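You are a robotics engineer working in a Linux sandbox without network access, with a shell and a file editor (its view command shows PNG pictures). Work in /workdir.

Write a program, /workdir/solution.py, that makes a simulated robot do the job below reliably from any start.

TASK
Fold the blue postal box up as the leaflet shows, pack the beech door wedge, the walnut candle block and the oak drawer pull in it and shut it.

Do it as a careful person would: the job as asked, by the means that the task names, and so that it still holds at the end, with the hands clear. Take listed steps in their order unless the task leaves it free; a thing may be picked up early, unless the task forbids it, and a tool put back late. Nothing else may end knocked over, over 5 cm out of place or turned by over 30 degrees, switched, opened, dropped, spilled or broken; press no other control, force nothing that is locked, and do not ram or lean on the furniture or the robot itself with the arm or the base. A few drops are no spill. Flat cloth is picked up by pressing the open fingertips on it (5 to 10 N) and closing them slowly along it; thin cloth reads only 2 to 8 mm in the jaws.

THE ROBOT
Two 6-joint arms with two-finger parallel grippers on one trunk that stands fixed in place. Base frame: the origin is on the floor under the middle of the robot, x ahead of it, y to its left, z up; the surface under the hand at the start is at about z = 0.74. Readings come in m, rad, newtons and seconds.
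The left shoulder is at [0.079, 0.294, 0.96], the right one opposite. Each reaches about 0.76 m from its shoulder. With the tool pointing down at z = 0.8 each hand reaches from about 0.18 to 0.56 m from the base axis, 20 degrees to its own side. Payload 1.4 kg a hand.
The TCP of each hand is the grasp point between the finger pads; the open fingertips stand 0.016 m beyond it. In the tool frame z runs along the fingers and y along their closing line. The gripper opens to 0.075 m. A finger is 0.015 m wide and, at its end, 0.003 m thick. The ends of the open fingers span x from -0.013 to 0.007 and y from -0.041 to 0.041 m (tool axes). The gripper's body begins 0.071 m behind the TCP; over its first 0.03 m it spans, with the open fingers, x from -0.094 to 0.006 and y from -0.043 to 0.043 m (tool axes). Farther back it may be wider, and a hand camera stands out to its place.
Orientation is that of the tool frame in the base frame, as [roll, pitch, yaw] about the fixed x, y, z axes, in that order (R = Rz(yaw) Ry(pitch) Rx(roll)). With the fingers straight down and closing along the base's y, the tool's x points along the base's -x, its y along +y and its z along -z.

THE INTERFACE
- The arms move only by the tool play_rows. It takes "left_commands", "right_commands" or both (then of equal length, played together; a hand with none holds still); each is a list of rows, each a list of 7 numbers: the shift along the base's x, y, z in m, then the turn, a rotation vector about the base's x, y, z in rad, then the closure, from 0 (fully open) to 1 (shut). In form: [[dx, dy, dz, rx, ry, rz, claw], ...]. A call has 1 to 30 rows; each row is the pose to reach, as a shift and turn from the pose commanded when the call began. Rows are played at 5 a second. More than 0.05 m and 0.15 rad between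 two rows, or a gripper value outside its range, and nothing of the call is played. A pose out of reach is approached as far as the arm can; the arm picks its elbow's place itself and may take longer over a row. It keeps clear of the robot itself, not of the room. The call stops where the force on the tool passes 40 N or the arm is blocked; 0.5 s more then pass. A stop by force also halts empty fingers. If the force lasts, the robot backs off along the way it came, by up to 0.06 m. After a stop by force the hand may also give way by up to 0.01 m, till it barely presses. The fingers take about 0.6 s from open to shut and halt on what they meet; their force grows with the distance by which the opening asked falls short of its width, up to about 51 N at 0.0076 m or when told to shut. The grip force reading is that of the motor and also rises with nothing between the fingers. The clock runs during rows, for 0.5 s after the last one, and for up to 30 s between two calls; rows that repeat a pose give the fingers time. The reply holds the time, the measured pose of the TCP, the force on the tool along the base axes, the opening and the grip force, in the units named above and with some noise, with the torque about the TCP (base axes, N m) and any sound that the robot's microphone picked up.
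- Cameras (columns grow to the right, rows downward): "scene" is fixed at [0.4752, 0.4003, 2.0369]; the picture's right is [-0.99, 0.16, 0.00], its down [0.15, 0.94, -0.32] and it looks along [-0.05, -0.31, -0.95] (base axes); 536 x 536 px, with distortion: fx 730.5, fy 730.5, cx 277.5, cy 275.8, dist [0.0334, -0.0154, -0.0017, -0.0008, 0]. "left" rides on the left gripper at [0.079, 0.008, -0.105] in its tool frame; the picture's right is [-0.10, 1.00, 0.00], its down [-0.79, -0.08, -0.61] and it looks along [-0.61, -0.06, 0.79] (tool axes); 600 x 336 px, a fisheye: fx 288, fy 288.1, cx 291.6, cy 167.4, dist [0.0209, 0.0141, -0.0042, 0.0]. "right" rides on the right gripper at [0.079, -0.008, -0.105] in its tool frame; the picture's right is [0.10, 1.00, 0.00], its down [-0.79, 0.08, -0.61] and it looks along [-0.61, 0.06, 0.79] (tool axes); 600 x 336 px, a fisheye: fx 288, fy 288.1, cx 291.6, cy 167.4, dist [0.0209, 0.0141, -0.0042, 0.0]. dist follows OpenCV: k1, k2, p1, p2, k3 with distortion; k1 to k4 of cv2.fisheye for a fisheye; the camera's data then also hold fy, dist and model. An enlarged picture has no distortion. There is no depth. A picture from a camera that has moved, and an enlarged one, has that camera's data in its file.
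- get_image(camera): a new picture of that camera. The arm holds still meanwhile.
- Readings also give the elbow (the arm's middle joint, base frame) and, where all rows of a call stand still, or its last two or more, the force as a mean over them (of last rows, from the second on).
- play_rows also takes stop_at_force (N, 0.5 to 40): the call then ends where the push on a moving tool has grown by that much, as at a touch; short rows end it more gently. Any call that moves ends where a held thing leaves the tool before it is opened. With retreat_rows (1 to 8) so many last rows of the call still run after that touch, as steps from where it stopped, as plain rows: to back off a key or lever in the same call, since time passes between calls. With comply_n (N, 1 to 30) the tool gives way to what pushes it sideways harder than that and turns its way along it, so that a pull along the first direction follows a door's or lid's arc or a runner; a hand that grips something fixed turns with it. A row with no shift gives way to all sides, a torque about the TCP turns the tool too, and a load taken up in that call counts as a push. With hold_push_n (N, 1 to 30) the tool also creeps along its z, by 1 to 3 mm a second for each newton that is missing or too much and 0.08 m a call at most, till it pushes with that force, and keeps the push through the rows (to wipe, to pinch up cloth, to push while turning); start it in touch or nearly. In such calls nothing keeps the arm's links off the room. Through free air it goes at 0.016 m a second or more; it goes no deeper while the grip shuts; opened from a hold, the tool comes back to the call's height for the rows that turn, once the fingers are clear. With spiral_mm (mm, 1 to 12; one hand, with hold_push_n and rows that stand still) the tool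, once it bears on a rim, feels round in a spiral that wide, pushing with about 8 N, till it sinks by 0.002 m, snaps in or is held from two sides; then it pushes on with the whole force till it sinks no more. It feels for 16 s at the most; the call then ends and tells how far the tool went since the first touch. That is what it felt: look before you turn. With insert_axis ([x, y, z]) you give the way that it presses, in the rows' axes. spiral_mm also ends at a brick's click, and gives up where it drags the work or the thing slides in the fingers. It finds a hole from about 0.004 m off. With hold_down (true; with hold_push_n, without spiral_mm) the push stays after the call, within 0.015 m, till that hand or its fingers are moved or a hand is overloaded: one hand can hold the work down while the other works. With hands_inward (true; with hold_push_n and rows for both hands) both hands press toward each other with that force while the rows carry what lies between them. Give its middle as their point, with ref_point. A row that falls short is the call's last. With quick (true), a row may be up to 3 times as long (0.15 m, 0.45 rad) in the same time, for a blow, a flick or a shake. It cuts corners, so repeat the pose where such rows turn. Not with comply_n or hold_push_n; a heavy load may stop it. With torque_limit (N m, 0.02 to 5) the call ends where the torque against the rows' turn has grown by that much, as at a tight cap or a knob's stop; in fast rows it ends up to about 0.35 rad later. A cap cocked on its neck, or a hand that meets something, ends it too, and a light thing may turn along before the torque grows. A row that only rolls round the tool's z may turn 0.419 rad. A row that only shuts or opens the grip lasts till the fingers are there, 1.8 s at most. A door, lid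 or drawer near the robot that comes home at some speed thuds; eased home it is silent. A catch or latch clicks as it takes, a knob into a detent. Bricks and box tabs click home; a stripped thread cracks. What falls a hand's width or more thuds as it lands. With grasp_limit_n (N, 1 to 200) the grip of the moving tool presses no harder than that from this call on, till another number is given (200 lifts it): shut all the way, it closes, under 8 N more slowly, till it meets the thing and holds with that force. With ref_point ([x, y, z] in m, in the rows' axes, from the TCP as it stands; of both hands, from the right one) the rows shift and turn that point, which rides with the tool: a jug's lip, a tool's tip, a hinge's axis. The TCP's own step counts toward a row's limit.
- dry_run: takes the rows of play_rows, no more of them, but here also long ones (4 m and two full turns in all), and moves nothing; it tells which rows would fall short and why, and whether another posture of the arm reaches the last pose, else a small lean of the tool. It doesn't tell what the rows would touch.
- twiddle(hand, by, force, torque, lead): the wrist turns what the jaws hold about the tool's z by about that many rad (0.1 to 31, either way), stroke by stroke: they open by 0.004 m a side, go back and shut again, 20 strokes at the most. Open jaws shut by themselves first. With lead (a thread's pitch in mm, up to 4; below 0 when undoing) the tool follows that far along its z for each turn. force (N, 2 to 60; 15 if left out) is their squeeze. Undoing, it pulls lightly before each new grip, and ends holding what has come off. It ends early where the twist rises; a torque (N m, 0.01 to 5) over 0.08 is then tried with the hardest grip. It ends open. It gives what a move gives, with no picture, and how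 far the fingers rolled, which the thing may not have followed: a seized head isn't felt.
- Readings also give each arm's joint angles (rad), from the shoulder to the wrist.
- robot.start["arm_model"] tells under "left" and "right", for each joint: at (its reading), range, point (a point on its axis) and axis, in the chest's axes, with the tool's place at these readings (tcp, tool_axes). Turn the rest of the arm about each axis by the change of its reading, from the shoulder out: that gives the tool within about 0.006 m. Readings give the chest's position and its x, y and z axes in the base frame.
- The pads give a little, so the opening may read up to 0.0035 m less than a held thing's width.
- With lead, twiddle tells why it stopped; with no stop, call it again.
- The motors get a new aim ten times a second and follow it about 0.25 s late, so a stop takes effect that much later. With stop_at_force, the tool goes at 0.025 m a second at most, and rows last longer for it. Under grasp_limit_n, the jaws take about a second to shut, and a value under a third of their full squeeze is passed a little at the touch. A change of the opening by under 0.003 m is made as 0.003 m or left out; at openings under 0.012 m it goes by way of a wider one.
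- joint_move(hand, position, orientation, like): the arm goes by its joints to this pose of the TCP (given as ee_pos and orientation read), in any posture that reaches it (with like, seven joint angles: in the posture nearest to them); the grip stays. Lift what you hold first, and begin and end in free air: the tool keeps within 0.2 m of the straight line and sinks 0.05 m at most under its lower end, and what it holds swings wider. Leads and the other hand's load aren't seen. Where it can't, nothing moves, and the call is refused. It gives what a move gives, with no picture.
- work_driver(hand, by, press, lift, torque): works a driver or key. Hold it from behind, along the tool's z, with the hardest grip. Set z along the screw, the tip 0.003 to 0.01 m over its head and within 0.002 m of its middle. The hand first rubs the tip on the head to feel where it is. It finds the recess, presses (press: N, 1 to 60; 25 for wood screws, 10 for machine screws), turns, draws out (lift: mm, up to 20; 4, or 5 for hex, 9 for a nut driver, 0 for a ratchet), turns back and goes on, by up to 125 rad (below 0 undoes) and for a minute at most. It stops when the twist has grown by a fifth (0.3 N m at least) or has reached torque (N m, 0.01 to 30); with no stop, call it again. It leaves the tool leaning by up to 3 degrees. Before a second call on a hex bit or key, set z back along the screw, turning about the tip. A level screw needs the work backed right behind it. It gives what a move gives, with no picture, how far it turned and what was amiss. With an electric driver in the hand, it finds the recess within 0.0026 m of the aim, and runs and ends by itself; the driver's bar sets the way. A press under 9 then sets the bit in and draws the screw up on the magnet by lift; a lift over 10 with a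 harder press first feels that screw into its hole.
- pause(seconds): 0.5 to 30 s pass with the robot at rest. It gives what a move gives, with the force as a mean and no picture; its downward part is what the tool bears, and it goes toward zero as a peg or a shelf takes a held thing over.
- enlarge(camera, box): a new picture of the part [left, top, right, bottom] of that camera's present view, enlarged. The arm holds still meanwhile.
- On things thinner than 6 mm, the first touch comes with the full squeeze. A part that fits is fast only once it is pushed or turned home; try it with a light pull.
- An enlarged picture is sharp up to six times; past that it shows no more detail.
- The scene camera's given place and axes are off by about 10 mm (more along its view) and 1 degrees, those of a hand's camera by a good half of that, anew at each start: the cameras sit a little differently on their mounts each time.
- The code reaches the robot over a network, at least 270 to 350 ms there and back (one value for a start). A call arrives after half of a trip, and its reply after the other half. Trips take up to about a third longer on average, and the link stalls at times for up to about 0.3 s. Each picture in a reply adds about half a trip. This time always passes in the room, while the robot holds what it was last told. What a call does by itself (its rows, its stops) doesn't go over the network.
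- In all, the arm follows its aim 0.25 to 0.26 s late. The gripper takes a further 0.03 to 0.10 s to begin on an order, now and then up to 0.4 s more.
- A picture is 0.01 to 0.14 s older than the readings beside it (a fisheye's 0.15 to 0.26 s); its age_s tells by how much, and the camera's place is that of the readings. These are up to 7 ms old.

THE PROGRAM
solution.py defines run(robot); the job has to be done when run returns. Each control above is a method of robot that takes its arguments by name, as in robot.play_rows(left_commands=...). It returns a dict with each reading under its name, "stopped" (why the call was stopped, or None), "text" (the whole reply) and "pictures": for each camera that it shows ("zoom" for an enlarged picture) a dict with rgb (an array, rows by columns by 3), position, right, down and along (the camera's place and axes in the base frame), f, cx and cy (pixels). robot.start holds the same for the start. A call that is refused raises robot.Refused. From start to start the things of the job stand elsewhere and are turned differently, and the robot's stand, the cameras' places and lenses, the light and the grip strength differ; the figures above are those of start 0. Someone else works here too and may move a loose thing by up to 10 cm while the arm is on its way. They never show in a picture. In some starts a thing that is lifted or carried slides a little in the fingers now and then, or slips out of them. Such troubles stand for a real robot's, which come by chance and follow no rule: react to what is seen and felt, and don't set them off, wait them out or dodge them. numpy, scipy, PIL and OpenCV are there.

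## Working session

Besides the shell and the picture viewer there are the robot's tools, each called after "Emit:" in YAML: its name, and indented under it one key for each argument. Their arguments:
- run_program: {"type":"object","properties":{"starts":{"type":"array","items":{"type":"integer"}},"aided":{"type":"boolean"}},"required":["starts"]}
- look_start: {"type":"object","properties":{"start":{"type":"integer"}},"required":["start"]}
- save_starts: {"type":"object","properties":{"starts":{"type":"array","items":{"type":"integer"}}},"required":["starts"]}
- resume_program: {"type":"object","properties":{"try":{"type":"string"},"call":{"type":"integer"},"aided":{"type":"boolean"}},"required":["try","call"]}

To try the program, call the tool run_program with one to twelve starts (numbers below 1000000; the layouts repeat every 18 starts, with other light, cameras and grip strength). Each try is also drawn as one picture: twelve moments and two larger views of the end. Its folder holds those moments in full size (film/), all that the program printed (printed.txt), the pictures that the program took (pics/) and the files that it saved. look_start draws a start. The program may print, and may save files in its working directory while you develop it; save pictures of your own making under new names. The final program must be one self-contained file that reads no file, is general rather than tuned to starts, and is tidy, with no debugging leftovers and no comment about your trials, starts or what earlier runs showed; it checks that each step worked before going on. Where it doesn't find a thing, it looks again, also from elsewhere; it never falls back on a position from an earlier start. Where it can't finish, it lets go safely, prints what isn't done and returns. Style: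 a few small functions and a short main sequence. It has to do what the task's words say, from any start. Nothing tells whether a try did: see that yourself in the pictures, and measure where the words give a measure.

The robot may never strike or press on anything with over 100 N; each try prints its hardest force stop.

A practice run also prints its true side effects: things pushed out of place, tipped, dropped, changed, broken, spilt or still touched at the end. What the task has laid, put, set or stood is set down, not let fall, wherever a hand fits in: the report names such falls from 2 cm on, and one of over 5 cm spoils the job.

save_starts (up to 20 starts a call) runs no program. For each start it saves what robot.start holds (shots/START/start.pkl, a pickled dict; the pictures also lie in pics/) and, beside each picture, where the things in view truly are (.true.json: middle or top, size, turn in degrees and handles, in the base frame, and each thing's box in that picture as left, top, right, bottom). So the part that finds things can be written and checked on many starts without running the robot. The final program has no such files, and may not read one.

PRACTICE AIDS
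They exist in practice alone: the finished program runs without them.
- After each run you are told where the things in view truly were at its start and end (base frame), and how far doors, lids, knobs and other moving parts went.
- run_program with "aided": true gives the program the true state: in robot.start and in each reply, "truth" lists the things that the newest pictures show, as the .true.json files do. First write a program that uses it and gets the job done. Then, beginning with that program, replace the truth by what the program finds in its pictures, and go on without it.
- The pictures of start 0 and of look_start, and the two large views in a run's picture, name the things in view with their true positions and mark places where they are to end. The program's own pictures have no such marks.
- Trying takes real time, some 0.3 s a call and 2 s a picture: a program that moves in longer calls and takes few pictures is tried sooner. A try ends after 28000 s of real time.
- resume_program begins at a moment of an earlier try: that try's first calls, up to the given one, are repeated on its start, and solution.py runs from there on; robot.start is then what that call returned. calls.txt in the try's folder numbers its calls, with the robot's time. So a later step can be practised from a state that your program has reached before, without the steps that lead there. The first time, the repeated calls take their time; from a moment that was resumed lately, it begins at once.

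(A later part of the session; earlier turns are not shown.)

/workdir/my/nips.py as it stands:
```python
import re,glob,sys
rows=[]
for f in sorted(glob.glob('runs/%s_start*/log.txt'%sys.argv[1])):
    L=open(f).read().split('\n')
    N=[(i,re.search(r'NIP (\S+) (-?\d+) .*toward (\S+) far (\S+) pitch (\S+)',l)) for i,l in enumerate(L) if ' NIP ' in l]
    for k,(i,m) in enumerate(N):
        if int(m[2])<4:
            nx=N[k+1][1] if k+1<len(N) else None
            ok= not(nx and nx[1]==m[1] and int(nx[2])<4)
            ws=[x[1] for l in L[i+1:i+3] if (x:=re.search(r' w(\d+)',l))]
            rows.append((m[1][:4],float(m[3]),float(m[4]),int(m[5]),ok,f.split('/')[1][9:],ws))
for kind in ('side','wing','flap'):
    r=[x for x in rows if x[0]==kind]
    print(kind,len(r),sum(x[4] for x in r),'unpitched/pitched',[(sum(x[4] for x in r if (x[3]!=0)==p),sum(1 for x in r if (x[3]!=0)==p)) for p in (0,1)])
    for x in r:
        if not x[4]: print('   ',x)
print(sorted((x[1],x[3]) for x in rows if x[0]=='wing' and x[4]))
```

Emit:
run_program:
  starts: [0,2,3,5,6,7,9,10,12,13,14,16]
  aided: true

```text
start 0: the program ran to its end; ended at 1178 s after 515 calls; force stops 0; side effects: none; picture: runs/068_start0/film.png
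truly, at the start (base frame, m): blue postal box middle [0.325, -0.053, 0.741], turned 152.0 degrees; beech door wedge middle [0.636, 0.159, 0.754], turned 133.0 degrees; blue postal box inside top [0.324, -0.055, 0.743], turned 152.0 degrees; walnut candle block middle [0.519, 0.24, 0.754], turned -7.0 degrees; oak drawer pull middle [0.597, -0.02, 0.754], turned 164.0 degrees; blue postal box inner wall middle [0.401, 0.093, 0.741], turned to -0.0 degrees (shut 90.0, open 0.0); blue postal box right front ear middle [0.275, 0.094, 0.741], turned to -0.0 degrees (shut 90.0, open 0.0); blue postal box back wall middle [0.275, -0.148, 0.741], turned to -0.0 degrees (shut 90.0, open 0.0); blue postal box wall top middle [0.388, 0.067, 0.741], turned to -0.0 degrees (shut 90.0, open 0.0); blue postal box right back ear middle [0.176, -0.096, 0.741], turned to 0.0 degrees (shut 90.0, open 0.0); blue postal box right side middle [0.226, -0.001, 0.741], turned to -0.0 degrees (shut 90.0, open 0.0); blue postal box front wall middle [0.375, 0.042, 0.741], turned to -0.0 degrees (shut 90.0, open 0.0); blue postal box left back ear middle [0.375, -0.2, 0.741], turned to 0.0 degrees (shut 90.0, open 0.0); blue postal box lid middle [0.228, -0.239, 0.741], turned to 0.0 degrees (shut 90.0, open 0.0); blue postal box left side middle [0.424, -0.105, 0.741], turned to 0.0 degrees (shut 90.0, open 0.0); blue postal box right lid wing middle [0.136, -0.195, 0.741], turned to 0.0 degrees (shut 90.0, open 0.0)
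truly, at the end (base frame, m): blue postal box middle [0.429, 0.06, 0.741], turned 175.0 degrees; blue postal box inside top [0.429, 0.059, 0.743], turned 175.0 degrees; blue postal box right front ear middle [0.378, 0.143, 0.767], turned to 89.6 degrees (shut 90.0, open 0.0); box leaflet middle [0.636, -0.313, 0.873], turned -141.0 degrees; blue postal box wall top middle [0.435, 0.139, 0.793], turned to 81.3 degrees (shut 90.0, open 0.0); blue postal box front wall middle [0.436, 0.142, 0.767], turned to 89.5 degrees (shut 90.0, open 0.0)
truly, parts that move: blue postal box inner wall turns from 90 (shut) to 0 (open) degrees: -0 at the start, -0.1 to 110.5 on the way, 97.8 at the end; blue postal box right front ear turns from 90 (shut) to 0 (open) degrees: -0 at the start, -6.5 to 157.6 on the way, 89.6 at the end; blue postal box back wall turns from 90 (shut) to 0 (open) degrees: -0 at the start, -4.1 to 90.5 on the way, 87.7 at the end; blue postal box wall top turns from 90 (shut) to 0 (open) degrees: -0 at the start, -0.1 to 97 on the way, 81.3 at the end; blue postal box right back ear turns from 90 (shut) to 0 (open) degrees: 0 at the start, -6.5 to 157.7 on the way, 89.5 at the end; blue postal box right side turns from 90 (shut) to 0 (open) degrees: -0 at the start, -0 to 137.7 on the way, 89.9 at the end; blue postal box front wall turns from 90 (shut) to 0 (open) degrees: -0 at the start, -1.4 to 93 on the way, 89.5 at the end; blue postal box left back ear turns from 90 (shut) to 0 (open) degrees: 0 at the start, -5.2 to 156.4 on the way, 89.5 at the end

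start 2: the program ran to its end; ended at 1476 s after 637 calls; force stops 2, the hardest at 40 N; side effects: none; picture: runs/068_start2/film.png
truly, at the start (base frame, m): blue postal box middle [0.459, -0.03, 0.741], turned 140.0 degrees; beech door wedge middle [0.726, -0.023, 0.754], turned -10.0 degrees; blue postal box inside top [0.458, -0.031, 0.743], turned 140.0 degrees; walnut candle block middle [0.742, 0.121, 0.754], turned -53.0 degrees; oak drawer pull middle [0.644, 0.191, 0.754], turned -111.0 degrees; blue postal box lid middle [0.323, -0.189, 0.741], turned to 0.0 degrees (shut 90.0, open 0.0); blue postal box back wall middle [0.389, -0.111, 0.741], turned to -0.0 degrees (shut 90.0, open 0.0); blue postal box left lid wing middle [0.398, -0.257, 0.741], turned to 0.0 degrees (shut 90.0, open 0.0); blue postal box left back ear middle [0.475, -0.184, 0.741], turned to 0.0 degrees (shut 90.0, open 0.0); blue postal box right lid wing middle [0.244, -0.126, 0.741], turned to 0.0 degrees (shut 90.0, open 0.0); blue postal box right back ear middle [0.304, -0.038, 0.741], turned to 0.0 degrees (shut 90.0, open 0.0); blue postal box lid flap middle [0.26, -0.263, 0.741], turned to 0.0 degrees (shut 90.0, open 0.0); blue postal box right side middle [0.373, 0.043, 0.741], turned to 0.0 degrees (shut 90.0, open 0.0); blue postal box left side middle [0.544, -0.102, 0.741], turned to 0.0 degrees (shut 90.0, open 0.0); blue postal box right front ear middle [0.443, 0.125, 0.741], turned to -0.0 degrees (shut 90.0, open 0.0); blue postal box front wall middle [0.528, 0.052, 0.741], turned to -0.0 degrees (shut 90.0, open 0.0)
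truly, at the end (base frame, m): blue postal box middle [0.436, -0.005, 0.741], turned 172.0 degrees; beech door wedge middle [0.726, -0.023, 0.754], turned -10.0 degrees; blue postal box inside top [0.436, -0.007, 0.743], turned 172.0 degrees; walnut candle block middle [0.742, 0.121, 0.754], turned -53.0 degrees; oak drawer pull middle [0.652, 0.207, 0.751], turned -107.0 degrees; blue postal box wall top middle [0.447, 0.073, 0.793], turned to 80.9 degrees (shut 90.0, open 0.0); blue postal box front wall middle [0.447, 0.076, 0.767], turned to 89.5 degrees (shut 90.0, open 0.0); blue postal box inner wall middle [0.446, 0.069, 0.768], turned to 98.2 degrees (shut 90.0, open 0.0); blue postal box left side middle [0.523, -0.017, 0.767], turned to 88.7 degrees (shut 90.0, open 0.0); blue postal box lid flap middle [0.404, -0.241, 0.895], turned to 46.3 degrees (shut 90.0, open 0.0); blue postal box left back ear middle [0.484, -0.093, 0.768], turned to 85.3 degrees (shut 90.0, open 0.0); blue postal box right side middle [0.35, 0.006, 0.767], turned to 89.9 degrees (shut 90.0, open 0.0); blue postal box right lid wing middle [0.333, -0.161, 0.842], turned to 92.5 degrees (shut 90.0, open 0.0); blue postal box back wall middle [0.423, -0.105, 0.758], turned to 40.4 degrees (shut 90.0, open 0.0); blue postal box lid middle [0.412, -0.182, 0.825], turned to 0.2 degrees (shut 90.0, open 0.0); blue postal box right back ear middle [0.368, -0.075, 0.767], turned to 90.3 degrees (shut 90.0, open 0.0)
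truly, parts that move: blue postal box lid turns from 90 (shut) to 0 (open) degrees: 0 at the start, -0.3 to 11 on the way, 0.2 at the end; blue postal box back wall turns from 90 (shut) to 0 (open) degrees: -0 at the start, -0.9 to 90.5 on the way, 40.4 at the end; blue postal box left lid wing turns from 90 (shut) to 0 (open) degrees: 0 at the start, 0 to 163.6 on the way, 97.2 at the end; blue postal box left back ear turns from 90 (shut) to 0 (open) degrees: 0 at the start, -7.1 to 142.7 on the way, 85.3 at the end; blue postal box right lid wing turns from 90 (shut) to 0 (open) degrees: 0 at the start, 0 to 158.6 on the way, 92.5 at the end; blue postal box right back ear turns from 90 (shut) to 0 (open) degrees: 0 at the start, -8.8 to 157 on the way, 90.3 at the end; blue postal box lid flap turns from 90 (shut) to 0 (open) degrees: 0 at the start, 0 to 94.6 on the way, 46.3 at the end; blue postal box right side turns from 90 (shut) to 0 (open) degrees: 0 at the start, 0 to 138.9 on the way, 89.9 at the end
^^^^^
  File "solution.py", line 883, in picture
    return self.take(self.robot.get_image(camera=camera))["pictures"][camera]
                     ~~~~~~~~~~~~~~~~~~~~^^^^^^^^^^^^^^^
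  File "solution.py", line 2289, in f
    if _DEV['t'] - _DEV.get('step_t', 0) > 520: raise RuntimeError('dev cap')
                                                ^^^^^^^^^^^^^^^^^^^^^^^^^^^^^
RuntimeError: dev cap

start 3: the program ran to its end; ended at 1101 s after 502 calls; force stops 0; side effects: none; picture: runs/068_start3/film.png
truly, at the start (base frame, m): blue postal box middle [0.441, -0.014, 0.741], turned 124.0 degrees; beech door wedge middle [0.748, 0.218, 0.754], turned 150.0 degrees; blue postal box inside top [0.44, -0.015, 0.743], turned 124.0 degrees; walnut candle block middle [0.643, 0.159, 0.754], turned 165.0 degrees; oak drawer pull middle [0.536, 0.213, 0.754], turned -47.0 degrees; blue postal box back wall middle [0.352, -0.074, 0.741], turned to -0.0 degrees (shut 90.0, open 0.0); blue postal box lid middle [0.268, -0.131, 0.741], turned to 0.0 degrees (shut 90.0, open 0.0); blue postal box right back ear middle [0.29, 0.019, 0.741], turned to 0.0 degrees (shut 90.0, open 0.0); blue postal box right lid wing middle [0.208, -0.048, 0.741], turned to 0.0 degrees (shut 90.0, open 0.0); blue postal box left back ear middle [0.415, -0.166, 0.741], turned to 0.0 degrees (shut 90.0, open 0.0); blue postal box left lid wing middle [0.322, -0.217, 0.741], turned to 0.0 degrees (shut 90.0, open 0.0); blue postal box lid flap middle [0.187, -0.185, 0.741], turned to 0.0 degrees (shut 90.0, open 0.0); blue postal box right side middle [0.378, 0.079, 0.741], turned to 0.0 degrees (shut 90.0, open 0.0); blue postal box left side middle [0.504, -0.107, 0.741], turned to 0.0 degrees (shut 90.0, open 0.0); blue postal box right front ear middle [0.468, 0.139, 0.741], turned to -0.0 degrees (shut 90.0, open 0.0); blue postal box front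 wall middle [0.53, 0.046, 0.741], turned to -0.0 degrees (shut 90.0, open 0.0)
truly, at the end (base frame, m): blue postal box middle [0.437, -0.003, 0.741], turned -177.0 degrees; blue postal box inside top [0.437, -0.004, 0.743], turned -177.0 degrees
truly, parts that move: blue postal box back wall turns from 90 (shut) to 0 (open) degrees: -0 at the start, -1 to 90.5 on the way, 87.7 at the end; blue postal box lid turns from 90 (shut) to 0 (open) degrees: 0 at the start, -0.3 to 94.8 on the way, 94.8 at the end; blue postal box right back ear turns from 90 (shut) to 0 (open) degrees: 0 at the start, -10.7 to 156.7 on the way, 89.5 at the end; blue postal box right lid wing turns from 90 (shut) to 0 (open) degrees: 0 at the start, 0 to 163.2 on the way, 94.8 at the end; blue postal box left back ear turns from 90 (shut) to 0 (open) degrees: 0 at the start, -7.2 to 142.3 on the way, 89.5 at the end; blue postal box left lid wing turns from 90 (shut) to 0 (open) degrees: 0 at the start, 0 to 163.7 on the way, 95.3 at the end; blue postal box lid flap turns from 90 (shut) to 0 (open) degrees: 0 at the start, 0 to 114.4 on the way, 84.8 at the end; blue postal box right side turns from 90 (shut) to 0 (open) degrees: 0 at the start, 0 to 141.2 on the way, 90 at the end

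start 5: the program ran to its end; ended at 1089 s after 510 calls; force stops 0; side effects: none; picture: runs/068_start5/film.png
truly, at the start (base frame, m): blue postal box middle [0.333, 0.193, 0.741], turned 178.0 degrees; beech door wedge middle [0.522, 0.565, 0.754], turned 56.0 degrees; blue postal box inside top [0.333, 0.191, 0.743], turned 178.0 degrees; walnut candle block middle [0.455, 0.424, 0.754], turned -74.0 degrees; oak drawer pull middle [0.282, 0.48, 0.754], turned -125.0 degrees; blue postal box right lid wing middle [0.226, -0.017, 0.741], turned to 0.0 degrees (shut 90.0, open 0.0); blue postal box lid middle [0.327, -0.017, 0.741], turned to 0.0 degrees (shut 90.0, open 0.0); blue postal box inner wall middle [0.338, 0.357, 0.741], turned to -0.0 degrees (shut 90.0, open 0.0); blue postal box right back ear middle [0.218, 0.089, 0.741], turned to 0.0 degrees (shut 90.0, open 0.0); blue postal box back wall middle [0.33, 0.085, 0.741], turned to -0.0 degrees (shut 90.0, open 0.0); blue postal box right front ear middle [0.224, 0.303, 0.741], turned to -0.0 degrees (shut 90.0, open 0.0); blue postal box wall top middle [0.337, 0.329, 0.741], turned to -0.0 degrees (shut 90.0, open 0.0); blue postal box front wall middle [0.336, 0.3, 0.741], turned to -0.0 degrees (shut 90.0, open 0.0); blue postal box lid flap middle [0.325, -0.114, 0.741], turned to 0.0 degrees (shut 90.0, open 0.0); blue postal box left lid wing middle [0.429, -0.023, 0.741], turned to 0.0 degrees (shut 90.0, open 0.0); blue postal box right side middle [0.221, 0.196, 0.741], turned to -0.0 degrees (shut 90.0, open 0.0)
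truly, at the end (base frame, m): blue postal box middle [0.42, 0.054, 0.741], turned 178.0 degrees; blue postal box inside top [0.42, 0.052, 0.743], turned 178.0 degrees; blue postal box right front ear middle [0.366, 0.134, 0.767], turned to 89.6 degrees (shut 90.0, open 0.0); blue postal box wall top middle [0.424, 0.132, 0.793], turned to 80.7 degrees (shut 90.0, open 0.0); blue postal box front wall middle [0.424, 0.135, 0.767], turned to 89.5 degrees (shut 90.0, open 0.0)
truly, parts that move: blue postal box right lid wing turns from 90 (shut) to 0 (open) degrees: 0 at the start, 0 to 161.2 on the way, 94.3 at the end; blue postal box lid turns from 90 (shut) to 0 (open) degrees: 0 at the start, -0.3 to 94.8 on the way, 94.8 at the end; blue postal box inner wall turns from 90 (shut) to 0 (open) degrees: -0 at the start, -1.5 to 113.3 on the way, 98.4 at the end; blue postal box right back ear turns from 90 (shut) to 0 (open) degrees: 0 at the start, -11.6 to 157.6 on the way, 89.7 at the end; blue postal box back wall turns from 90 (shut) to 0 (open) degrees: -0 at the start, -0.8 to 90.6 on the way, 87.7 at the end; blue postal box right front ear turns from 90 (shut) to 0 (open) degrees: -0 at the start, -11.6 to 156.5 on the way, 89.6 at the end; blue postal box wall top turns from 90 (shut) to 0 (open) degrees: -0 at the start, -0.3 to 96.7 on the way, 80.7 at the end; blue postal box front wall turns from 90 (shut) to 0 (open) degrees: -0 at the start, -0 to 93 on the way, 89.5 at the end

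start 6: the program ran to its end; ended at 1261 s after 545 calls; force stops 0; side effects: none; picture: runs/068_start6/film.png
truly, at the start (base frame, m): blue postal box middle [0.357, -0.019, 0.741], turned 153.0 degrees; beech door wedge middle [0.608, 0.043, 0.754], turned 100.0 degrees; blue postal box inside top [0.356, -0.02, 0.743], turned 153.0 degrees; walnut candle block middle [0.675, -0.045, 0.754], turned 155.0 degrees; oak drawer pull middle [0.562, 0.226, 0.754], turned 47.0 degrees; blue postal box right front ear middle [0.305, 0.128, 0.741], turned to -0.0 degrees (shut 90.0, open 0.0); blue postal box front wall middle [0.405, 0.077, 0.741], turned to -0.0 degrees (shut 90.0, open 0.0); blue postal box wall top middle [0.418, 0.103, 0.741], turned to -0.0 degrees (shut 90.0, open 0.0); blue postal box right side middle [0.256, 0.032, 0.741], turned to 0.0 degrees (shut 90.0, open 0.0); blue postal box inner wall middle [0.431, 0.128, 0.741], turned to -0.0 degrees (shut 90.0, open 0.0); blue postal box back wall middle [0.308, -0.115, 0.741], turned to -0.0 degrees (shut 90.0, open 0.0); blue postal box lid middle [0.262, -0.206, 0.741], turned to 0.0 degrees (shut 90.0, open 0.0); blue postal box left back ear middle [0.409, -0.165, 0.741], turned to 0.0 degrees (shut 90.0, open 0.0); blue postal box left lid wing middle [0.352, -0.254, 0.741], turned to 0.0 degrees (shut 90.0, open 0.0); blue postal box right back ear middle [0.209, -0.064, 0.741], turned to 0.0 degrees (shut 90.0, open 0.0); blue postal box right lid wing middle [0.17, -0.163, 0.741], turned to 0.0 degrees (shut 90.0, open 0.0)
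truly, at the end (base frame, m): blue postal box middle [0.388, -0.022, 0.741], turned 164.0 degrees; blue postal box inside top [0.388, -0.024, 0.743], turned 164.0 degrees; box leaflet middle [0.551, -0.328, 0.873], turned -129.0 degrees
truly, parts that move: blue postal box right front ear turns from 90 (shut) to 0 (open) degrees: -0 at the start, -12 to 157.5 on the way, 89.6 at the end; blue postal box front wall turns from 90 (shut) to 0 (open) degrees: -0 at the start, -0 to 91.7 on the way, 89.5 at the end; blue postal box wall top turns from 90 (shut) to 0 (open) degrees: -0 at the start, -0.1 to 89.8 on the way, 80.6 at the end; blue postal box right side turns from 90 (shut) to 0 (open) degrees: 0 at the start, 0 to 140.4 on the way, 90.4 at the end; blue postal box inner wall turns from 90 (shut) to 0 (open) degrees: -0 at the start, -1.6 to 112.9 on the way, 98.5 at the end; blue postal box back wall turns from 90 (shut) to 0 (open) degrees: -0 at the start, -4.1 to 90.5 on the way, 87.7 at the end; blue postal box lid turns from 90 (shut) to 0 (open) degrees: 0 at the start, -0.2 to 94.8 on the way, 94.8 at the end; blue postal box left back ear turns from 90 (shut) to 0 (open) degrees: 0 at the start, -4 to 157.4 on the way, 89.5 at the end

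start 7: the program ran to its end; ended at 1116 s after 504 calls; force stops 0; side effects: none; picture: runs/068_start7/film.png
truly, at the start (base frame, m): blue postal box middle [0.405, -0.182, 0.741], turned 156.0 degrees; beech door wedge middle [0.664, -0.032, 0.754], turned -19.0 degrees; blue postal box inside top [0.404, -0.184, 0.743], turned 156.0 degrees; walnut candle block middle [0.533, 0.073, 0.754], turned -71.0 degrees; oak drawer pull middle [0.362, 0.104, 0.754], turned -23.0 degrees; blue postal box back wall middle [0.361, -0.28, 0.741], turned to -0.0 degrees (shut 90.0, open 0.0); blue postal box right back ear middle [0.259, -0.234, 0.741], turned to 0.0 degrees (shut 90.0, open 0.0); blue postal box right side middle [0.303, -0.136, 0.741], turned to -0.0 degrees (shut 90.0, open 0.0); blue postal box lid middle [0.319, -0.373, 0.741], turned to -0.0 degrees (shut 90.0, open 0.0); blue postal box right lid wing middle [0.225, -0.334, 0.741], turned to 0.0 degrees (shut 90.0, open 0.0); blue postal box left back ear middle [0.463, -0.326, 0.741], turned to 0.0 degrees (shut 90.0, open 0.0); blue postal box left side middle [0.507, -0.229, 0.741], turned to -0.0 degrees (shut 90.0, open 0.0); blue postal box front wall middle [0.449, -0.085, 0.741], turned to -0.0 degrees (shut 90.0, open 0.0); blue postal box right front ear middle [0.347, -0.038, 0.741], turned to -0.0 degrees (shut 90.0, open 0.0); blue postal box left lid wing middle [0.41, -0.418, 0.741], turned to 0.0 degrees (shut 90.0, open 0.0); blue postal box wall top middle [0.461, -0.058, 0.741], turned to -0.0 degrees (shut 90.0, open 0.0)
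truly, at the end (base frame, m): blue postal box middle [0.411, -0.05, 0.741], turned 173.0 degrees
truly, parts that move: blue postal box back wall turns from 90 (shut) to 0 (open) degrees: -0 at the start, -1.4 to 90.5 on the way, 87.7 at the end; blue postal box right back ear turns from 90 (shut) to 0 (open) degrees: 0 at the start, -6.4 to 157.7 on the way, 89.5 at the end; blue postal box right side turns from 90 (shut) to 0 (open) degrees: -0 at the start, -0 to 137.7 on the way, 89.7 at the end; blue postal box lid turns from 90 (shut) to 0 (open) degrees: -0 at the start, -0.4 to 94.8 on the way, 94.8 at the end; blue postal box right lid wing turns from 90 (shut) to 0 (open) degrees: 0 at the start, 0 to 155.1 on the way, 91.6 at the end; blue postal box left back ear turns from 90 (shut) to 0 (open) degrees: 0 at the start, 0 to 156.8 on the way, 89.5 at the end; blue postal box left side turns from 90 (shut) to 0 (open) degrees: -0 at the start, -0 to 131.5 on the way, 89.7 at the end; blue postal box front wall turns from 90 (shut) to 0 (open) degrees: -0 at the start, -1.6 to 92.7 on the way, 89.5 at the end

start 9: the program ran to its end; ended at 1145 s after 519 calls; force stops 0; side effects: none; picture: runs/068_start9/film.png
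truly, at the start (base frame, m): blue postal box middle [0.363, -0.183, 0.741], turned -146.0 degrees; beech door wedge middle [0.443, 0.173, 0.754], turned 166.0 degrees; blue postal box inside top [0.364, -0.185, 0.743], turned -146.0 degrees; walnut candle block middle [0.563, -0.005, 0.754], turned -55.0 degrees; oak drawer pull middle [0.343, 0.07, 0.754], turned -169.0 degrees; blue postal box right side middle [0.271, -0.247, 0.741], turned to -0.0 degrees (shut 90.0, open 0.0); blue postal box back wall middle [0.424, -0.272, 0.741], turned to -0.0 degrees (shut 90.0, open 0.0); blue postal box front wall middle [0.303, -0.095, 0.741], turned to -0.0 degrees (shut 90.0, open 0.0); blue postal box right back ear middle [0.331, -0.335, 0.741], turned to 0.0 degrees (shut 90.0, open 0.0); blue postal box right front ear middle [0.21, -0.158, 0.741], turned to -0.0 degrees (shut 90.0, open 0.0); blue postal box left front ear middle [0.395, -0.031, 0.741], turned to -0.0 degrees (shut 90.0, open 0.0); blue postal box inner wall middle [0.27, -0.047, 0.741], turned to -0.0 degrees (shut 90.0, open 0.0); blue postal box wall top middle [0.286, -0.071, 0.741], turned to -0.0 degrees (shut 90.0, open 0.0); blue postal box left side middle [0.456, -0.12, 0.741], turned to 0.0 degrees (shut 90.0, open 0.0); blue postal box left back ear middle [0.516, -0.208, 0.741], turned to 0.0 degrees (shut 90.0, open 0.0); blue postal box lid middle [0.482, -0.356, 0.741], turned to 0.0 degrees (shut 90.0, open 0.0)
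truly, at the end (base frame, m): blue postal box middle [0.385, -0.069, 0.741], turned -173.0 degrees; beech door wedge middle [0.443, 0.173, 0.754], turned 166.0 degrees; blue postal box inside top [0.385, -0.07, 0.743], turned -173.0 degrees; walnut candle block middle [0.563, -0.005, 0.754], turned -55.0 degrees; oak drawer pull middle [0.343, 0.07, 0.754], turned -169.0 degrees; blue postal box wall top middle [0.374, 0.009, 0.793], turned to 83.0 degrees (shut 90.0, open 0.0); blue postal box inner wall middle [0.375, 0.005, 0.768], turned to 96.1 degrees (shut 90.0, open 0.0); blue postal box right side middle [0.298, -0.08, 0.767], turned to 88.8 degrees (shut 90.0, open 0.0); blue postal box right front ear middle [0.317, 0.002, 0.768], turned to 89.6 degrees (shut 90.0, open 0.0); blue postal box front wall middle [0.374, 0.012, 0.767], turned to 89.5 degrees (shut 90.0, open 0.0); blue postal box left front ear middle [0.431, 0.017, 0.767], turned to 89.6 degrees (shut 90.0, open 0.0); blue postal box right back ear middle [0.337, -0.155, 0.768], turned to 88.5 degrees (shut 90.0, open 0.0); blue postal box left side middle [0.471, -0.057, 0.767], turned to 89.2 degrees (shut 90.0, open 0.0); blue postal box left back ear middle [0.452, -0.139, 0.767], turned to 89.2 degrees (shut 90.0, open 0.0); blue postal box back wall middle [0.398, -0.175, 0.742], turned to 0.0 degrees (shut 90.0, open 0.0); blue postal box lid flap middle [0.424, -0.371, 0.75], turned to 23.5 degrees (shut 90.0, open 0.0)
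truly, parts that move: blue postal box right side turns from 90 (shut) to 0 (open) degrees: -0 at the start, -0 to 136.1 on the way, 88.8 at the end; blue postal box back wall turns from 90 (shut) to 0 (open) degrees: -0 at the start, -0.5 to 3.3 on the way, 0 at the end; blue postal box front wall turns from 90 (shut) to 0 (open) degrees: -0 at the start, -1.9 to 91.6 on the way, 89.5 at the end; blue postal box right back ear turns from 90 (shut) to 0 (open) degrees: 0 at the start, -3.2 to 155.7 on the way, 88.5 at the end; blue postal box right front ear turns from 90 (shut) to 0 (open) degrees: -0 at the start, -3.2 to 155.3 on the way, 89.6 at the end; blue postal box left front ear turns from 90 (shut) to 0 (open) degrees: -0 at the start, -11.6 to 155.3 on the way, 89.6 at the end; blue postal box inner wall turns from 90 (shut) to 0 (open) degrees: -0 at the start, -1.7 to 111.6 on the way, 96.1 at the end; blue postal box wall top turns from 90 (shut) to 0 (open) degrees: -0 at the start, -0.2 to 97.3 on the way, 83 at the end

start 10: the program ran to its end; ended at 848 s after 390 calls; force stops 0; side effects: none; picture: runs/068_start10/film.png
truly, at the start (base frame, m): blue postal box middle [0.39, -0.125, 0.741], turned 150.0 degrees; beech door wedge middle [0.502, 0.155, 0.754], turned 41.0 degrees; blue postal box inside top [0.389, -0.126, 0.743], turned 150.0 degrees; walnut candle block middle [0.701, 0.004, 0.754], turned 159.0 degrees; oak drawer pull middle [0.554, 0.083, 0.754], turned -35.0 degrees; blue postal box back wall middle [0.336, -0.218, 0.741], turned to -0.0 degrees (shut 90.0, open 0.0); blue postal box right back ear middle [0.24, -0.161, 0.741], turned to 0.0 degrees (shut 90.0, open 0.0); blue postal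 box right side middle [0.293, -0.069, 0.741], turned to 0.0 degrees (shut 90.0, open 0.0); blue postal box left back ear middle [0.434, -0.273, 0.741], turned to 0.0 degrees (shut 90.0, open 0.0); blue postal box left side middle [0.487, -0.181, 0.741], turned to 0.0 degrees (shut 90.0, open 0.0); blue postal box lid middle [0.286, -0.306, 0.741], turned to 0.0 degrees (shut 90.0, open 0.0); blue postal box front wall middle [0.443, -0.032, 0.741], turned to -0.0 degrees (shut 90.0, open 0.0); blue postal box right lid wing middle [0.196, -0.258, 0.741], turned to 0.0 degrees (shut 90.0, open 0.0); blue postal box left lid wing middle [0.372, -0.36, 0.741], turned to 0.0 degrees (shut 90.0, open 0.0); blue postal box wall top middle [0.458, -0.007, 0.741], turned to -0.0 degrees (shut 90.0, open 0.0); blue postal box right front ear middle [0.346, 0.024, 0.741], turned to -0.0 degrees (shut 90.0, open 0.0)
truly, at the end (base frame, m): blue postal box middle [0.391, -0.083, 0.742], turned 149.0 degrees; beech door wedge middle [0.502, 0.155, 0.754], turned 41.0 degrees; blue postal box inside top [0.39, -0.085, 0.743], turned 149.0 degrees; walnut candle block middle [0.701, 0.004, 0.754], turned 159.0 degrees; oak drawer pull middle [0.554, 0.083, 0.754], turned -35.0 degrees; blue postal box inner wall middle [0.437, -0.006, 0.798], turned to 72.0 degrees (shut 90.0, open 0.0); blue postal box left back ear middle [0.402, -0.185, 0.77], turned to 83.9 degrees (shut 90.0, open 0.0); blue postal box wall top middle [0.449, 0.014, 0.785], turned to 34.1 degrees (shut 90.0, open 0.0); blue postal box back wall middle [0.336, -0.176, 0.742], turned to -0.0 degrees (shut 90.0, open 0.0); blue postal box front wall middle [0.441, 0.0, 0.762], turned to 51.8 degrees (shut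 90.0, open 0.0); blue postal box right front ear middle [0.378, 0.017, 0.772], turned to 87.7 degrees (shut 90.0, open 0.0); blue postal box left front ear middle [0.484, -0.046, 0.771], turned to 88.0 degrees (shut 90.0, open 0.0); blue postal box lid middle [0.284, -0.263, 0.741], turned to 0.0 degrees (shut 90.0, open 0.0); blue postal box right back ear middle [0.297, -0.118, 0.772], turned to 91.1 degrees (shut 90.0, open 0.0); blue postal box left lid wing middle [0.37, -0.318, 0.742], turned to 0.3 degrees (shut 90.0, open 0.0); blue postal box right side middle [0.312, -0.036, 0.767], turned to 78.3 degrees (shut 90.0, open 0.0)
truly, parts that move: blue postal box back wall turns from 90 (shut) to 0 (open) degrees: -0 at the start, -2.2 to 2.4 on the way, -0 at the end; blue postal box right back ear turns from 90 (shut) to 0 (open) degrees: 0 at the start, -0.4 to 155.5 on the way, 91.1 at the end; blue postal box right side turns from 90 (shut) to 0 (open) degrees: 0 at the start, 0 to 131.5 on the way, 78.3 at the end; blue postal box left back ear turns from 90 (shut) to 0 (open) degrees: 0 at the start, -8.1 to 142.9 on the way, 83.9 at the end; blue postal box left side turns from 90 (shut) to 0 (open) degrees: 0 at the start, 0 to 138.5 on the way, 87.7 at the end; blue postal box lid turns from 90 (shut) to 0 (open) degrees: 0 at the start, -0.4 to 2.2 on the way, 0 at the end; blue postal box front wall turns from 90 (shut) to 0 (open) degrees: -0 at the start, -0.1 to 91.9 on the way, 51.8 at the end; blue postal box right lid wing turns from 90 (shut) to 0 (open) degrees: 0 at the start, 0 to 0.2 on the way, 0.2 at the end

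start 12: the program ran to its end; ended at 1264 s after 557 calls; force stops 0; side effects: none; picture: runs/068_start12/film.png
truly, at the start (base frame, m): blue postal box middle [0.518, -0.247, 0.741], turned 163.0 degrees; beech door wedge middle [0.759, -0.153, 0.754], turned 9.0 degrees; blue postal box inside top [0.518, -0.249, 0.743], turned 163.0 degrees; walnut candle block middle [0.694, -0.04, 0.754], turned -117.0 degrees; oak drawer pull middle [0.542, 0.056, 0.754], turned -92.0 degrees; blue postal box right side middle [0.411, -0.214, 0.741], turned to 0.0 degrees (shut 90.0, open 0.0); blue postal box right back ear middle [0.379, -0.316, 0.741], turned to 0.0 degrees (shut 90.0, open 0.0); blue postal box right front ear middle [0.443, -0.111, 0.741], turned to -0.0 degrees (shut 90.0, open 0.0); blue postal box right lid wing middle [0.358, -0.42, 0.741], turned to 0.0 degrees (shut 90.0, open 0.0); blue postal box back wall middle [0.486, -0.35, 0.741], turned to -0.0 degrees (shut 90.0, open 0.0); blue postal box front wall middle [0.55, -0.145, 0.741], turned to -0.0 degrees (shut 90.0, open 0.0); blue postal box wall top middle [0.559, -0.117, 0.741], turned to -0.0 degrees (shut 90.0, open 0.0); blue postal box lid middle [0.456, -0.447, 0.741], turned to 0.0 degrees (shut 90.0, open 0.0); blue postal box inner wall middle [0.567, -0.09, 0.741], turned to -0.0 degrees (shut 90.0, open 0.0); blue postal box left side middle [0.625, -0.281, 0.741], turned to 0.0 degrees (shut 90.0, open 0.0); blue postal box left back ear middle [0.593, -0.383, 0.741], turned to 0.0 degrees (shut 90.0, open 0.0)
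truly, at the end (base frame, m): blue postal box middle [0.468, -0.103, 0.741], turned 154.0 degrees; beech door wedge middle [0.508, -0.124, 0.757], turned 63.0 degrees; blue postal box inside top [0.467, -0.105, 0.743], turned 154.0 degrees; walnut candle block middle [0.441, -0.125, 0.77], turned -112.0 degrees; oak drawer pull middle [0.426, -0.072, 0.757], turned -117.0 degrees; blue postal box lid flap middle [0.359, -0.325, 0.883], turned to 51.8 degrees (shut 90.0, open 0.0); blue postal box right lid wing middle [0.319, -0.226, 0.835], turned to 95.6 degrees (shut 90.0, open 0.0); blue postal box lid middle [0.387, -0.269, 0.817], turned to -0.5 degrees (shut 90.0, open 0.0); blue postal box left lid wing middle [0.462, -0.296, 0.835], turned to 97.2 degrees (shut 90.0, open 0.0); blue postal box back wall middle [0.423, -0.195, 0.757], turned to 36.6 degrees (shut 90.0, open 0.0); blue postal box right back ear middle [0.38, -0.15, 0.767], turned to 85.0 degrees (shut 90.0, open 0.0); blue postal box left back ear middle [0.486, -0.198, 0.768], turned to 91.3 degrees (shut 90.0, open 0.0)
truly, parts that move: blue postal box right side turns from 90 (shut) to 0 (open) degrees: 0 at the start, 0 to 136.4 on the way, 89.3 at the end; blue postal box right back ear turns from 90 (shut) to 0 (open) degrees: 0 at the start, -3.9 to 156.5 on the way, 85 at the end; blue postal box right front ear turns from 90 (shut) to 0 (open) degrees: -0 at the start, -3.9 to 155.2 on the way, 89.6 at the end; blue postal box right lid wing turns from 90 (shut) to 0 (open) degrees: 0 at the start, 0 to 161.2 on the way, 95.6 at the end; blue postal box back wall turns from 90 (shut) to 0 (open) degrees: -0 at the start, -1.3 to 90.5 on the way, 36.6 at the end; blue postal box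 front wall turns from 90 (shut) to 0 (open) degrees: -0 at the start, -2.2 to 92.5 on the way, 89.5 at the end; blue postal box wall top turns from 90 (shut) to 0 (open) degrees: -0 at the start, -0.1 to 97.5 on the way, 82.9 at the end; blue postal box lid turns from 90 (shut) to 0 (open) degrees: 0 at the start, -1.3 to 11.2 on the way, -0.5 at the end

start 13: the program ran to its end; ended at 417 s after 204 calls; force stops 1, the hardest at 40 N; side effects: none; picture: runs/068_start13/film.png
truly, at the start (base frame, m): blue postal box middle [0.347, -0.127, 0.741], turned 121.0 degrees; beech door wedge middle [0.519, 0.201, 0.754], turned 113.0 degrees; blue postal box inside top [0.345, -0.128, 0.743], turned 121.0 degrees; walnut candle block middle [0.481, 0.086, 0.754], turned -85.0 degrees; oak drawer pull middle [0.661, 0.005, 0.754], turned -148.0 degrees; blue postal box back wall middle [0.254, -0.182, 0.741], turned to -0.0 degrees (shut 90.0, open 0.0); blue postal box right side middle [0.29, -0.03, 0.741], turned to 0.0 degrees (shut 90.0, open 0.0); blue postal box right back ear middle [0.198, -0.085, 0.741], turned to 0.0 degrees (shut 90.0, open 0.0); blue postal box left side middle [0.404, -0.224, 0.741], turned to 0.0 degrees (shut 90.0, open 0.0); blue postal box front wall middle [0.439, -0.072, 0.741], turned to -0.0 degrees (shut 90.0, open 0.0); blue postal box left back ear middle [0.312, -0.278, 0.741], turned to 0.0 degrees (shut 90.0, open 0.0); blue postal box right front ear middle [0.382, 0.024, 0.741], turned to -0.0 degrees (shut 90.0, open 0.0); blue postal box wall top middle [0.464, -0.058, 0.741], turned to -0.0 degrees (shut 90.0, open 0.0); blue postal box lid middle [0.167, -0.233, 0.741], turned to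 0.0 degrees (shut 90.0, open 0.0); blue postal box left front ear middle [0.496, -0.169, 0.741], turned to -0.0 degrees (shut 90.0, open 0.0); blue postal box right lid wing middle [0.112, -0.147, 0.741], turned to 0.0 degrees (shut 90.0, open 0.0)
truly, at the end (base frame, m): blue postal box middle [0.355, -0.13, 0.741], turned 121.0 degrees; beech door wedge middle [0.519, 0.201, 0.754], turned 113.0 degrees; blue postal box inside top [0.354, -0.13, 0.743], turned 121.0 degrees; walnut candle block middle [0.481, 0.086, 0.754], turned -85.0 degrees; oak drawer pull middle [0.661, 0.005, 0.754], turned -148.0 degrees; blue postal box left side middle [0.411, -0.224, 0.752], turned to 23.6 degrees (shut 90.0, open 0.0); blue postal box left front ear middle [0.504, -0.169, 0.752], turned to 0.2 degrees (shut 90.0, open 0.0); blue postal box front wall middle [0.447, -0.075, 0.742], turned to 0.3 degrees (shut 90.0, open 0.0); blue postal box left back ear middle [0.319, -0.278, 0.752], turned to 0.1 degrees (shut 90.0, open 0.0); blue postal box wall top middle [0.472, -0.06, 0.742], turned to -0.1 degrees (shut 90.0, open 0.0); blue postal box inner wall middle [0.497, -0.046, 0.742], turned to -0.0 degrees (shut 90.0, open 0.0); box leaflet middle [0.619, -0.311, 0.873], turned -151.0 degrees; blue postal box back wall middle [0.263, -0.184, 0.742], turned to 0.0 degrees (shut 90.0, open 0.0); blue postal box right side middle [0.309, -0.052, 0.767], turned to 80.7 degrees (shut 90.0, open 0.0); blue postal box right front ear middle [0.401, 0.003, 0.767], turned to -0.2 degrees (shut 90.0, open 0.0); blue postal box right back ear middle [0.217, -0.106, 0.767], turned to -0.2 degrees (shut 90.0, open 0.0)
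truly, parts that move: blue postal box back wall turns from 90 (shut) to 0 (open) degrees: -0 at the start, -0 to 0.2 on the way, 0 at the end; blue postal box right side turns from 90 (shut) to 0 (open) degrees: 0 at the start, 0 to 137.9 on the way, 80.7 at the end; blue postal box right back ear turns from 90 (shut) to 0 (open) degrees: 0 at the start, -6.7 to 0.1 on the way, -0.2 at the end; blue postal box left side turns from 90 (shut) to 0 (open) degrees: 0 at the start, 0 to 48.4 on the way, 23.6 at the end; blue postal box front wall turns from 90 (shut) to 0 (open) degrees: -0 at the start, -0 to 0.5 on the way, 0.3 at the end; blue postal box left back ear turns from 90 (shut) to 0 (open) degrees: 0 at the start, 0 to 0.1 on the way, 0.1 at the end; blue postal box right front ear turns from 90 (shut) to 0 (open) degrees: -0 at the start, -6.8 to -0 on the way, -0.2 at the end; blue postal box wall top turns from 90 (shut) to 0 (open) degrees: -0 at the start, -0.1 to -0 on the way, -0.1 at the end

start 14: the program ran to its end; ended at 1035 s after 490 calls; force stops 4, the hardest at 40 N; side effects: none; picture: runs/068_start14/film.png
truly, at the start (base frame, m): blue postal box middle [0.352, -0.131, 0.741], turned 130.0 degrees; beech door wedge middle [0.511, 0.159, 0.754], turned -44.0 degrees; blue postal box inside top [0.35, -0.132, 0.743], turned 130.0 degrees; walnut candle block middle [0.419, 0.092, 0.754], turned -6.0 degrees; oak drawer pull middle [0.583, -0.023, 0.754], turned 82.0 degrees; blue postal box left side middle [0.424, -0.217, 0.741], turned to 0.0 degrees (shut 90.0, open 0.0); blue postal box back wall middle [0.269, -0.2, 0.741], turned to -0.0 degrees (shut 90.0, open 0.0); blue postal box left back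 ear middle [0.342, -0.286, 0.741], turned to 0.0 degrees (shut 90.0, open 0.0); blue postal box front wall middle [0.434, -0.063, 0.741], turned to -0.0 degrees (shut 90.0, open 0.0); blue postal box right side middle [0.28, -0.045, 0.741], turned to 0.0 degrees (shut 90.0, open 0.0); blue postal box left front ear middle [0.506, -0.149, 0.741], turned to -0.0 degrees (shut 90.0, open 0.0); blue postal box wall top middle [0.456, -0.044, 0.741], turned to -0.0 degrees (shut 90.0, open 0.0); blue postal box right back ear middle [0.198, -0.114, 0.741], turned to 0.0 degrees (shut 90.0, open 0.0); blue postal box lid middle [0.191, -0.265, 0.741], turned to 0.0 degrees (shut 90.0, open 0.0); blue postal box inner wall middle [0.478, -0.026, 0.741], turned to -0.0 degrees (shut 90.0, open 0.0); blue postal box right front ear middle [0.363, 0.024, 0.741], turned to -0.0 degrees (shut 90.0, open 0.0)
truly, at the end (base frame, m): blue postal box middle [0.454, -0.195, 0.742], turned 43.0 degrees; beech door wedge middle [0.511, 0.159, 0.754], turned -44.0 degrees; blue postal box inside top [0.453, -0.194, 0.743], turned 43.0 degrees; walnut candle block middle [0.415, 0.11, 0.754], turned -3.0 degrees; oak drawer pull middle [0.583, -0.023, 0.754], turned 82.0 degrees; blue postal box right lid wing middle [0.382, 0.028, 0.75], turned to 26.7 degrees (shut 90.0, open 0.0); blue postal box lid middle [0.311, -0.042, 0.741], turned to 0.1 degrees (shut 90.0, open 0.0); blue postal box right back ear middle [0.444, -0.098, 0.767], turned to 90.5 degrees (shut 90.0, open 0.0); blue postal box back wall middle [0.381, -0.116, 0.742], turned to -0.1 degrees (shut 90.0, open 0.0); blue postal box lid flap middle [0.245, 0.03, 0.742], turned to 0.5 degrees (shut 90.0, open 0.0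); blue postal box left back ear middle [0.359, -0.178, 0.767], turned to 91.4 degrees (shut 90.0, open 0.0); blue postal box right side middle [0.518, -0.136, 0.767], turned to 89.2 degrees (shut 90.0, open 0.0); blue postal box left lid wing middle [0.235, -0.109, 0.742], turned to 0.9 degrees (shut 90.0, open 0.0); blue postal box left side middle [0.39, -0.254, 0.767], turned to 89.3 degrees (shut 90.0, open 0.0); blue postal box right front ear middle [0.55, -0.213, 0.767], turned to 89.6 degrees (shut 90.0, open 0.0); blue postal box wall top middle [0.507, -0.253, 0.793], turned to 80.2 degrees (shut 90.0, open 0.0)
truly, parts that move: blue postal box left side turns from 90 (shut) to 0 (open) degrees: 0 at the start, 0 to 136.6 on the way, 89.3 at the end; blue postal box back wall turns from 90 (shut) to 0 (open) degrees: -0 at the start, -1.3 to 0.9 on the way, -0.1 at the end; blue postal box left back ear turns from 90 (shut) to 0 (open) degrees: 0 at the start, -4.2 to 156.5 on the way, 91.4 at the end; blue postal box front wall turns from 90 (shut) to 0 (open) degrees: -0 at the start, -0.1 to 92.1 on the way, 89.5 at the end; blue postal box right side turns from 90 (shut) to 0 (open) degrees: 0 at the start, 0 to 141.4 on the way, 89.2 at the end; blue postal box left front ear turns from 90 (shut) to 0 (open) degrees: -0 at the start, -4.2 to 152.7 on the way, 89.6 at the end; blue postal box wall top turns from 90 (shut) to 0 (open) degrees: -0 at the start, -0.6 to 97.6 on the way, 80.2 at the end; blue postal box right back ear turns from 90 (shut) to 0 (open) degrees: 0 at the start, -14 to 156.6 on the way, 90.5 at the end

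start 16: the program ran to its end; ended at 1268 s after 591 calls; force stops 0; side effects: none; picture: runs/068_start16/film.png
truly, at the start (base frame, m): blue postal box middle [0.416, -0.118, 0.741], turned 143.0 degrees; beech door wedge middle [0.653, -0.133, 0.754], turned -117.0 degrees; blue postal box inside top [0.415, -0.119, 0.743], turned 143.0 degrees; walnut candle block middle [0.668, 0.026, 0.754], turned 0.0 degrees; oak drawer pull middle [0.567, 0.131, 0.754], turned -4.0 degrees; blue postal box right back ear middle [0.262, -0.135, 0.741], turned to 0.0 degrees (shut 90.0, open 0.0); blue postal box back wall middle [0.351, -0.203, 0.741], turned to -0.0 degrees (shut 90.0, open 0.0); blue postal box right lid wing middle [0.206, -0.225, 0.741], turned to 0.0 degrees (shut 90.0, open 0.0); blue postal box right side middle [0.327, -0.05, 0.741], turned to 0.0 degrees (shut 90.0, open 0.0); blue postal box lid middle [0.289, -0.284, 0.741], turned to 0.0 degrees (shut 90.0, open 0.0); blue postal box left back ear middle [0.44, -0.271, 0.741], turned to 0.0 degrees (shut 90.0, open 0.0); blue postal box left lid wing middle [0.368, -0.349, 0.741], turned to 0.0 degrees (shut 90.0, open 0.0); blue postal box left side middle [0.505, -0.186, 0.741], turned to 0.0 degrees (shut 90.0, open 0.0); blue postal box lid flap middle [0.23, -0.362, 0.741], turned to 0.0 degrees (shut 90.0, open 0.0); blue postal box right front ear middle [0.392, 0.035, 0.741], turned to -0.0 degrees (shut 90.0, open 0.0); blue postal box front wall middle [0.481, -0.033, 0.741], turned to -0.0 degrees (shut 90.0, open 0.0)
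truly, at the end (base frame, m): blue postal box middle [0.448, -0.082, 0.741], turned 174.0 degrees; blue postal box inside top [0.448, -0.083, 0.743], turned 174.0 degrees; blue postal box right back ear middle [0.382, -0.154, 0.767], turned to 89.5 degrees (shut 90.0, open 0.0); blue postal box back wall middle [0.439, -0.164, 0.767], turned to 87.7 degrees (shut 90.0, open 0.0)
truly, parts that move: blue postal box right back ear turns from 90 (shut) to 0 (open) degrees: 0 at the start, -10 to 157.2 on the way, 89.5 at the end; blue postal box back wall turns from 90 (shut) to 0 (open) degrees: -0 at the start, -1.5 to 90.5 on the way, 87.7 at the end; blue postal box right lid wing turns from 90 (shut) to 0 (open) degrees: 0 at the start, 0 to 158.6 on the way, 92.4 at the end; blue postal box right side turns from 90 (shut) to 0 (open) degrees: 0 at the start, 0 to 139.4 on the way, 89.7 at the end; blue postal box lid turns from 90 (shut) to 0 (open) degrees: 0 at the start, -0.2 to 94.8 on the way, 94.8 at the end; blue postal box left back ear turns from 90 (shut) to 0 (open) degrees: 0 at the start, -0.3 to 143.4 on the way, 89.5 at the end; blue postal box left lid wing turns from 90 (shut) to 0 (open) degrees: 0 at the start, 0 to 161.4 on the way, 95.8 at the end; blue postal box left side turns from 90 (shut) to 0 (open) degrees: 0 at the start, 0 to 134.1 on the way, 89.7 at the end
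```

```bash
cd /workdir; for s in 0 2 3 5 6 7 9 10 12 13 14 16; do echo "== $s: $(grep -E 'CHECKPOINT|PRINT|FAILED' runs/068_start$s/log.txt | sed -E 's/^\[([0-9]+) [0-9]+s\] CHECKPOINT ([0-9]+).*/\2:\1/; s/^\[([0-9]+) [0-9]+s\] PRINT (.{0,28}).*/(\1 \2)/; s/.*FAILED.*/FAILED/' | tr '\n' ' ') LOOK=$(grep -c LOOK runs/068_start$s/log.txt)"; done; python3 my/nips.py 068
```

```text
== 0: 0:55 1:135 2:212 3:232 4:262 (357 a panel doesn't come up) 5:406 6:425 7:443 8:461 9:479 10:509  LOOK=10
== 2: 0:56 1:134 2:210 3:230 4:259 (355 a panel doesn't come up) 5:384 6:417 (497 the oak piece doesn't get in) (581 the oak piece doesn't get in) FAILED  LOOK=0
== 3: 0:56 1:123 2:235 3:255 4:281 5:365 6:398 7:416 8:448 9:466 10:496  LOOK=9
== 5: 0:52 1:127 2:188 3:214 4:244 5:359 6:391 7:422 8:440 9:474 10:504  LOOK=4
== 6: 0:56 1:147 2:222 3:248 (274 the inner wall's tabs don't ) 4:304 5:414 6:447 7:465 8:483 9:509 10:539  LOOK=5
== 7: 0:55 1:117 2:196 3:248 4:283 5:387 6:406 7:424 8:450 9:468 10:498  LOOK=1
== 9: 0:55 1:160 2:212 3:242 (273 the inner wall's tabs don't ) 4:302 5:410 (426 the back wall doesn't stay u) (447 the back wall doesn't stay u) (481 the back wall doesn't stay u) (500 the back wall doesn't stay u) (519 the back wall doesn't stay u) FAILED  LOOK=2
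== 10: 0:56 1:117 2:205 3:245 (274 the inner wall's tabs don't ) (303 the inner wall's tabs don't ) (332 the inner wall's tabs don't ) (360 the inner wall's tabs don't ) (390 the inner wall's tabs don't ) FAILED  LOOK=0
== 12: 0:55 1:137 2:202 3:222 4:255 (376 a panel doesn't come up) 5:409 6:428 7:447 (462 the box has been moved) 8:484 (545 the walnut piece is out of r) (548 the walnut piece is out of r) (551 the walnut piece is out of r) (554 the walnut piece is out of r) (557 the walnut piece is out of r) FAILED  LOOK=12
== 13: 0:55 (109 a panel doesn't come up) (133 a panel doesn't come up) (157 a panel doesn't come up) (181 a panel doesn't come up) (204 a panel doesn't come up) FAILED  LOOK=23
== 14: 0:54 1:138 2:261 3:287 4:313 (348 a panel doesn't come up) (374 a panel doesn't come up) (421 a panel doesn't come up) (455 a panel doesn't come up) (490 a panel doesn't come up) FAILED  LOOK=24
== 16: 0:55 1:117 2:223 3:243 (277 the inner wall's tabs don't ) (304 the inner wall's tabs don't ) 4:338 (416 a panel doesn't come up) 5:459 6:478 7:495 8:513 9:555 10:585  LOOK=6
side 43 24 unpitched/pitched [(19, 34), (5, 9)]
    ('side', 0.25, 0.39, 0, False, '13', ['65', '62'])
    ('side', 0.27, 0.4, 0, False, '13', ['66', '63'])
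    ('side', 0.28, 0.39, 0, False, '13', ['67', '58'])
    ('side', 0.27, 0.39, -15, False, '13', ['65', '59'])
    ('side', 0.28, 0.4, -15, False, '13', ['66', '60'])
    ('side', 0.28, 0.4, -15, False, '13', ['64', '59'])
    ('side', 0.3, 0.35, 0, False, '13', ['63', '55'])
    ('side', 0.33, 0.36, 0, False, '13', ['64'])
    ('side', 0.32, 0.36, 0, False, '13', ['65', '56'])
    ('side', 0.3, 0.36, 0, False, '13', ['66', '56'])
    ('side', 0.31, 0.36, 0, False, '13', ['65', '57'])
    ('side', 0.32, 0.36, 0, False, '13', ['64', '56'])
    ('side', 0.26, 0.39, 0, False, '13', ['64', '54'])
    ('side', 0.29, 0.4, 0, False, '13', ['64', '55'])
    ('side', 0.12, 0.37, 0, False, '14', ['68', '58'])
    ('side', 0.42, 0.37, 0, False, '14', ['66', '54'])
    ('side', 0.28, 0.45, 0, False, '3', ['68', '56'])
    ('side', 0.96, 0.4, 15, False, '9', ['70', '58'])
    ('side', -0.91, 0.31, 0, False, '9', ['64', '53'])
wing 46 19 unpitched/pitched [(4, 22), (15, 24)]
    ('wing', 0.89, 0.39, 15, False, '0', ['63', '51'])
    ('wing', -0.53, 0.25, 15, False, '0', ['66', '64'])
    ('wing', -0.51, 0.25, 15, False, '0', ['66', '63'])
    ('wing', -0.5, 0.25, 15, False, '0', ['65', '61'])
    ('wing', 0.03, 0.4, 0, False, '14', ['70', '68'])
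    ('wing', 0.03, 0.41, 0, False, '14', ['66', '63'])
    ('wing', 0.04, 0.41, 0, False, '14', ['64', '61'])
    ('wing', 0.05, 0.41, 0, False, '14', ['65', '60'])
    ('wing', 0.07, 0.41, 0, False, '14', ['67', '58'])
    ('wing', 0.06, 0.41, 0, False, '14', ['65', '57'])
    ('wing', 0.02, 0.4, 0, False, '14', ['64', '57'])
    ('wing', 0.03, 0.41, 0, False, '14', ['65', '58'])
    ('wing', 0.05, 0.41, 0, False, '14', ['66', '60'])
    ('wing', 0.05, 0.41, 0, False, '14', ['64', '56'])
    ('wing', 0.05, 0.43, 0, False, '14', ['64'])
    ('wing', 0.07, 0.43, 0, False, '14', ['66', '59'])
    ('wing', 0.07, 0.43, 0, False, '14', ['65', '58'])
    ('wing', 0.08, 0.43, 0, False, '14', ['63', '56'])
    ('wing', 0.09, 0.43, 0, False, '14', ['65', '59'])
    ('wing', 0.1, 0.43, 0, False, '14', ['67'])
    ('wing', 0.1, 0.43, 0, False, '14', ['64', '57'])
    ('wing', 0.92, 0.4, 15, False, '2', ['68', '55'])
    ('wing', -0.6, 0.26, 15, False, '2', ['65', '55'])
    ('wing', -0.6, 0.26, 15, False, '2', ['68', '57'])
    ('wing', -0.6, 0.26, 15, False, '2', ['67', '55'])
    ('wing', -0.48, 0.25, 15, False, '6', ['67', '57'])
    ('wing', -0.87, 0.33, 0, False, '9', ['63', '52'])
flap 9 9 unpitched/pitched [(7, 7), (2, 2)]
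[(-0.93, 0), (-0.91, 0), (-0.91, 15), (-0.86, 0), (-0.83, 15), (-0.81, 15), (-0.58, 15), (-0.53, 15), (-0.48, 15), (0.11, 0), (0.87, 15), (0.87, 15), (0.87, 15), (0.89, 15), (0.9, 15), (0.92, 15), (0.92, 15), (0.96, 15), (0.98, 15)]
```

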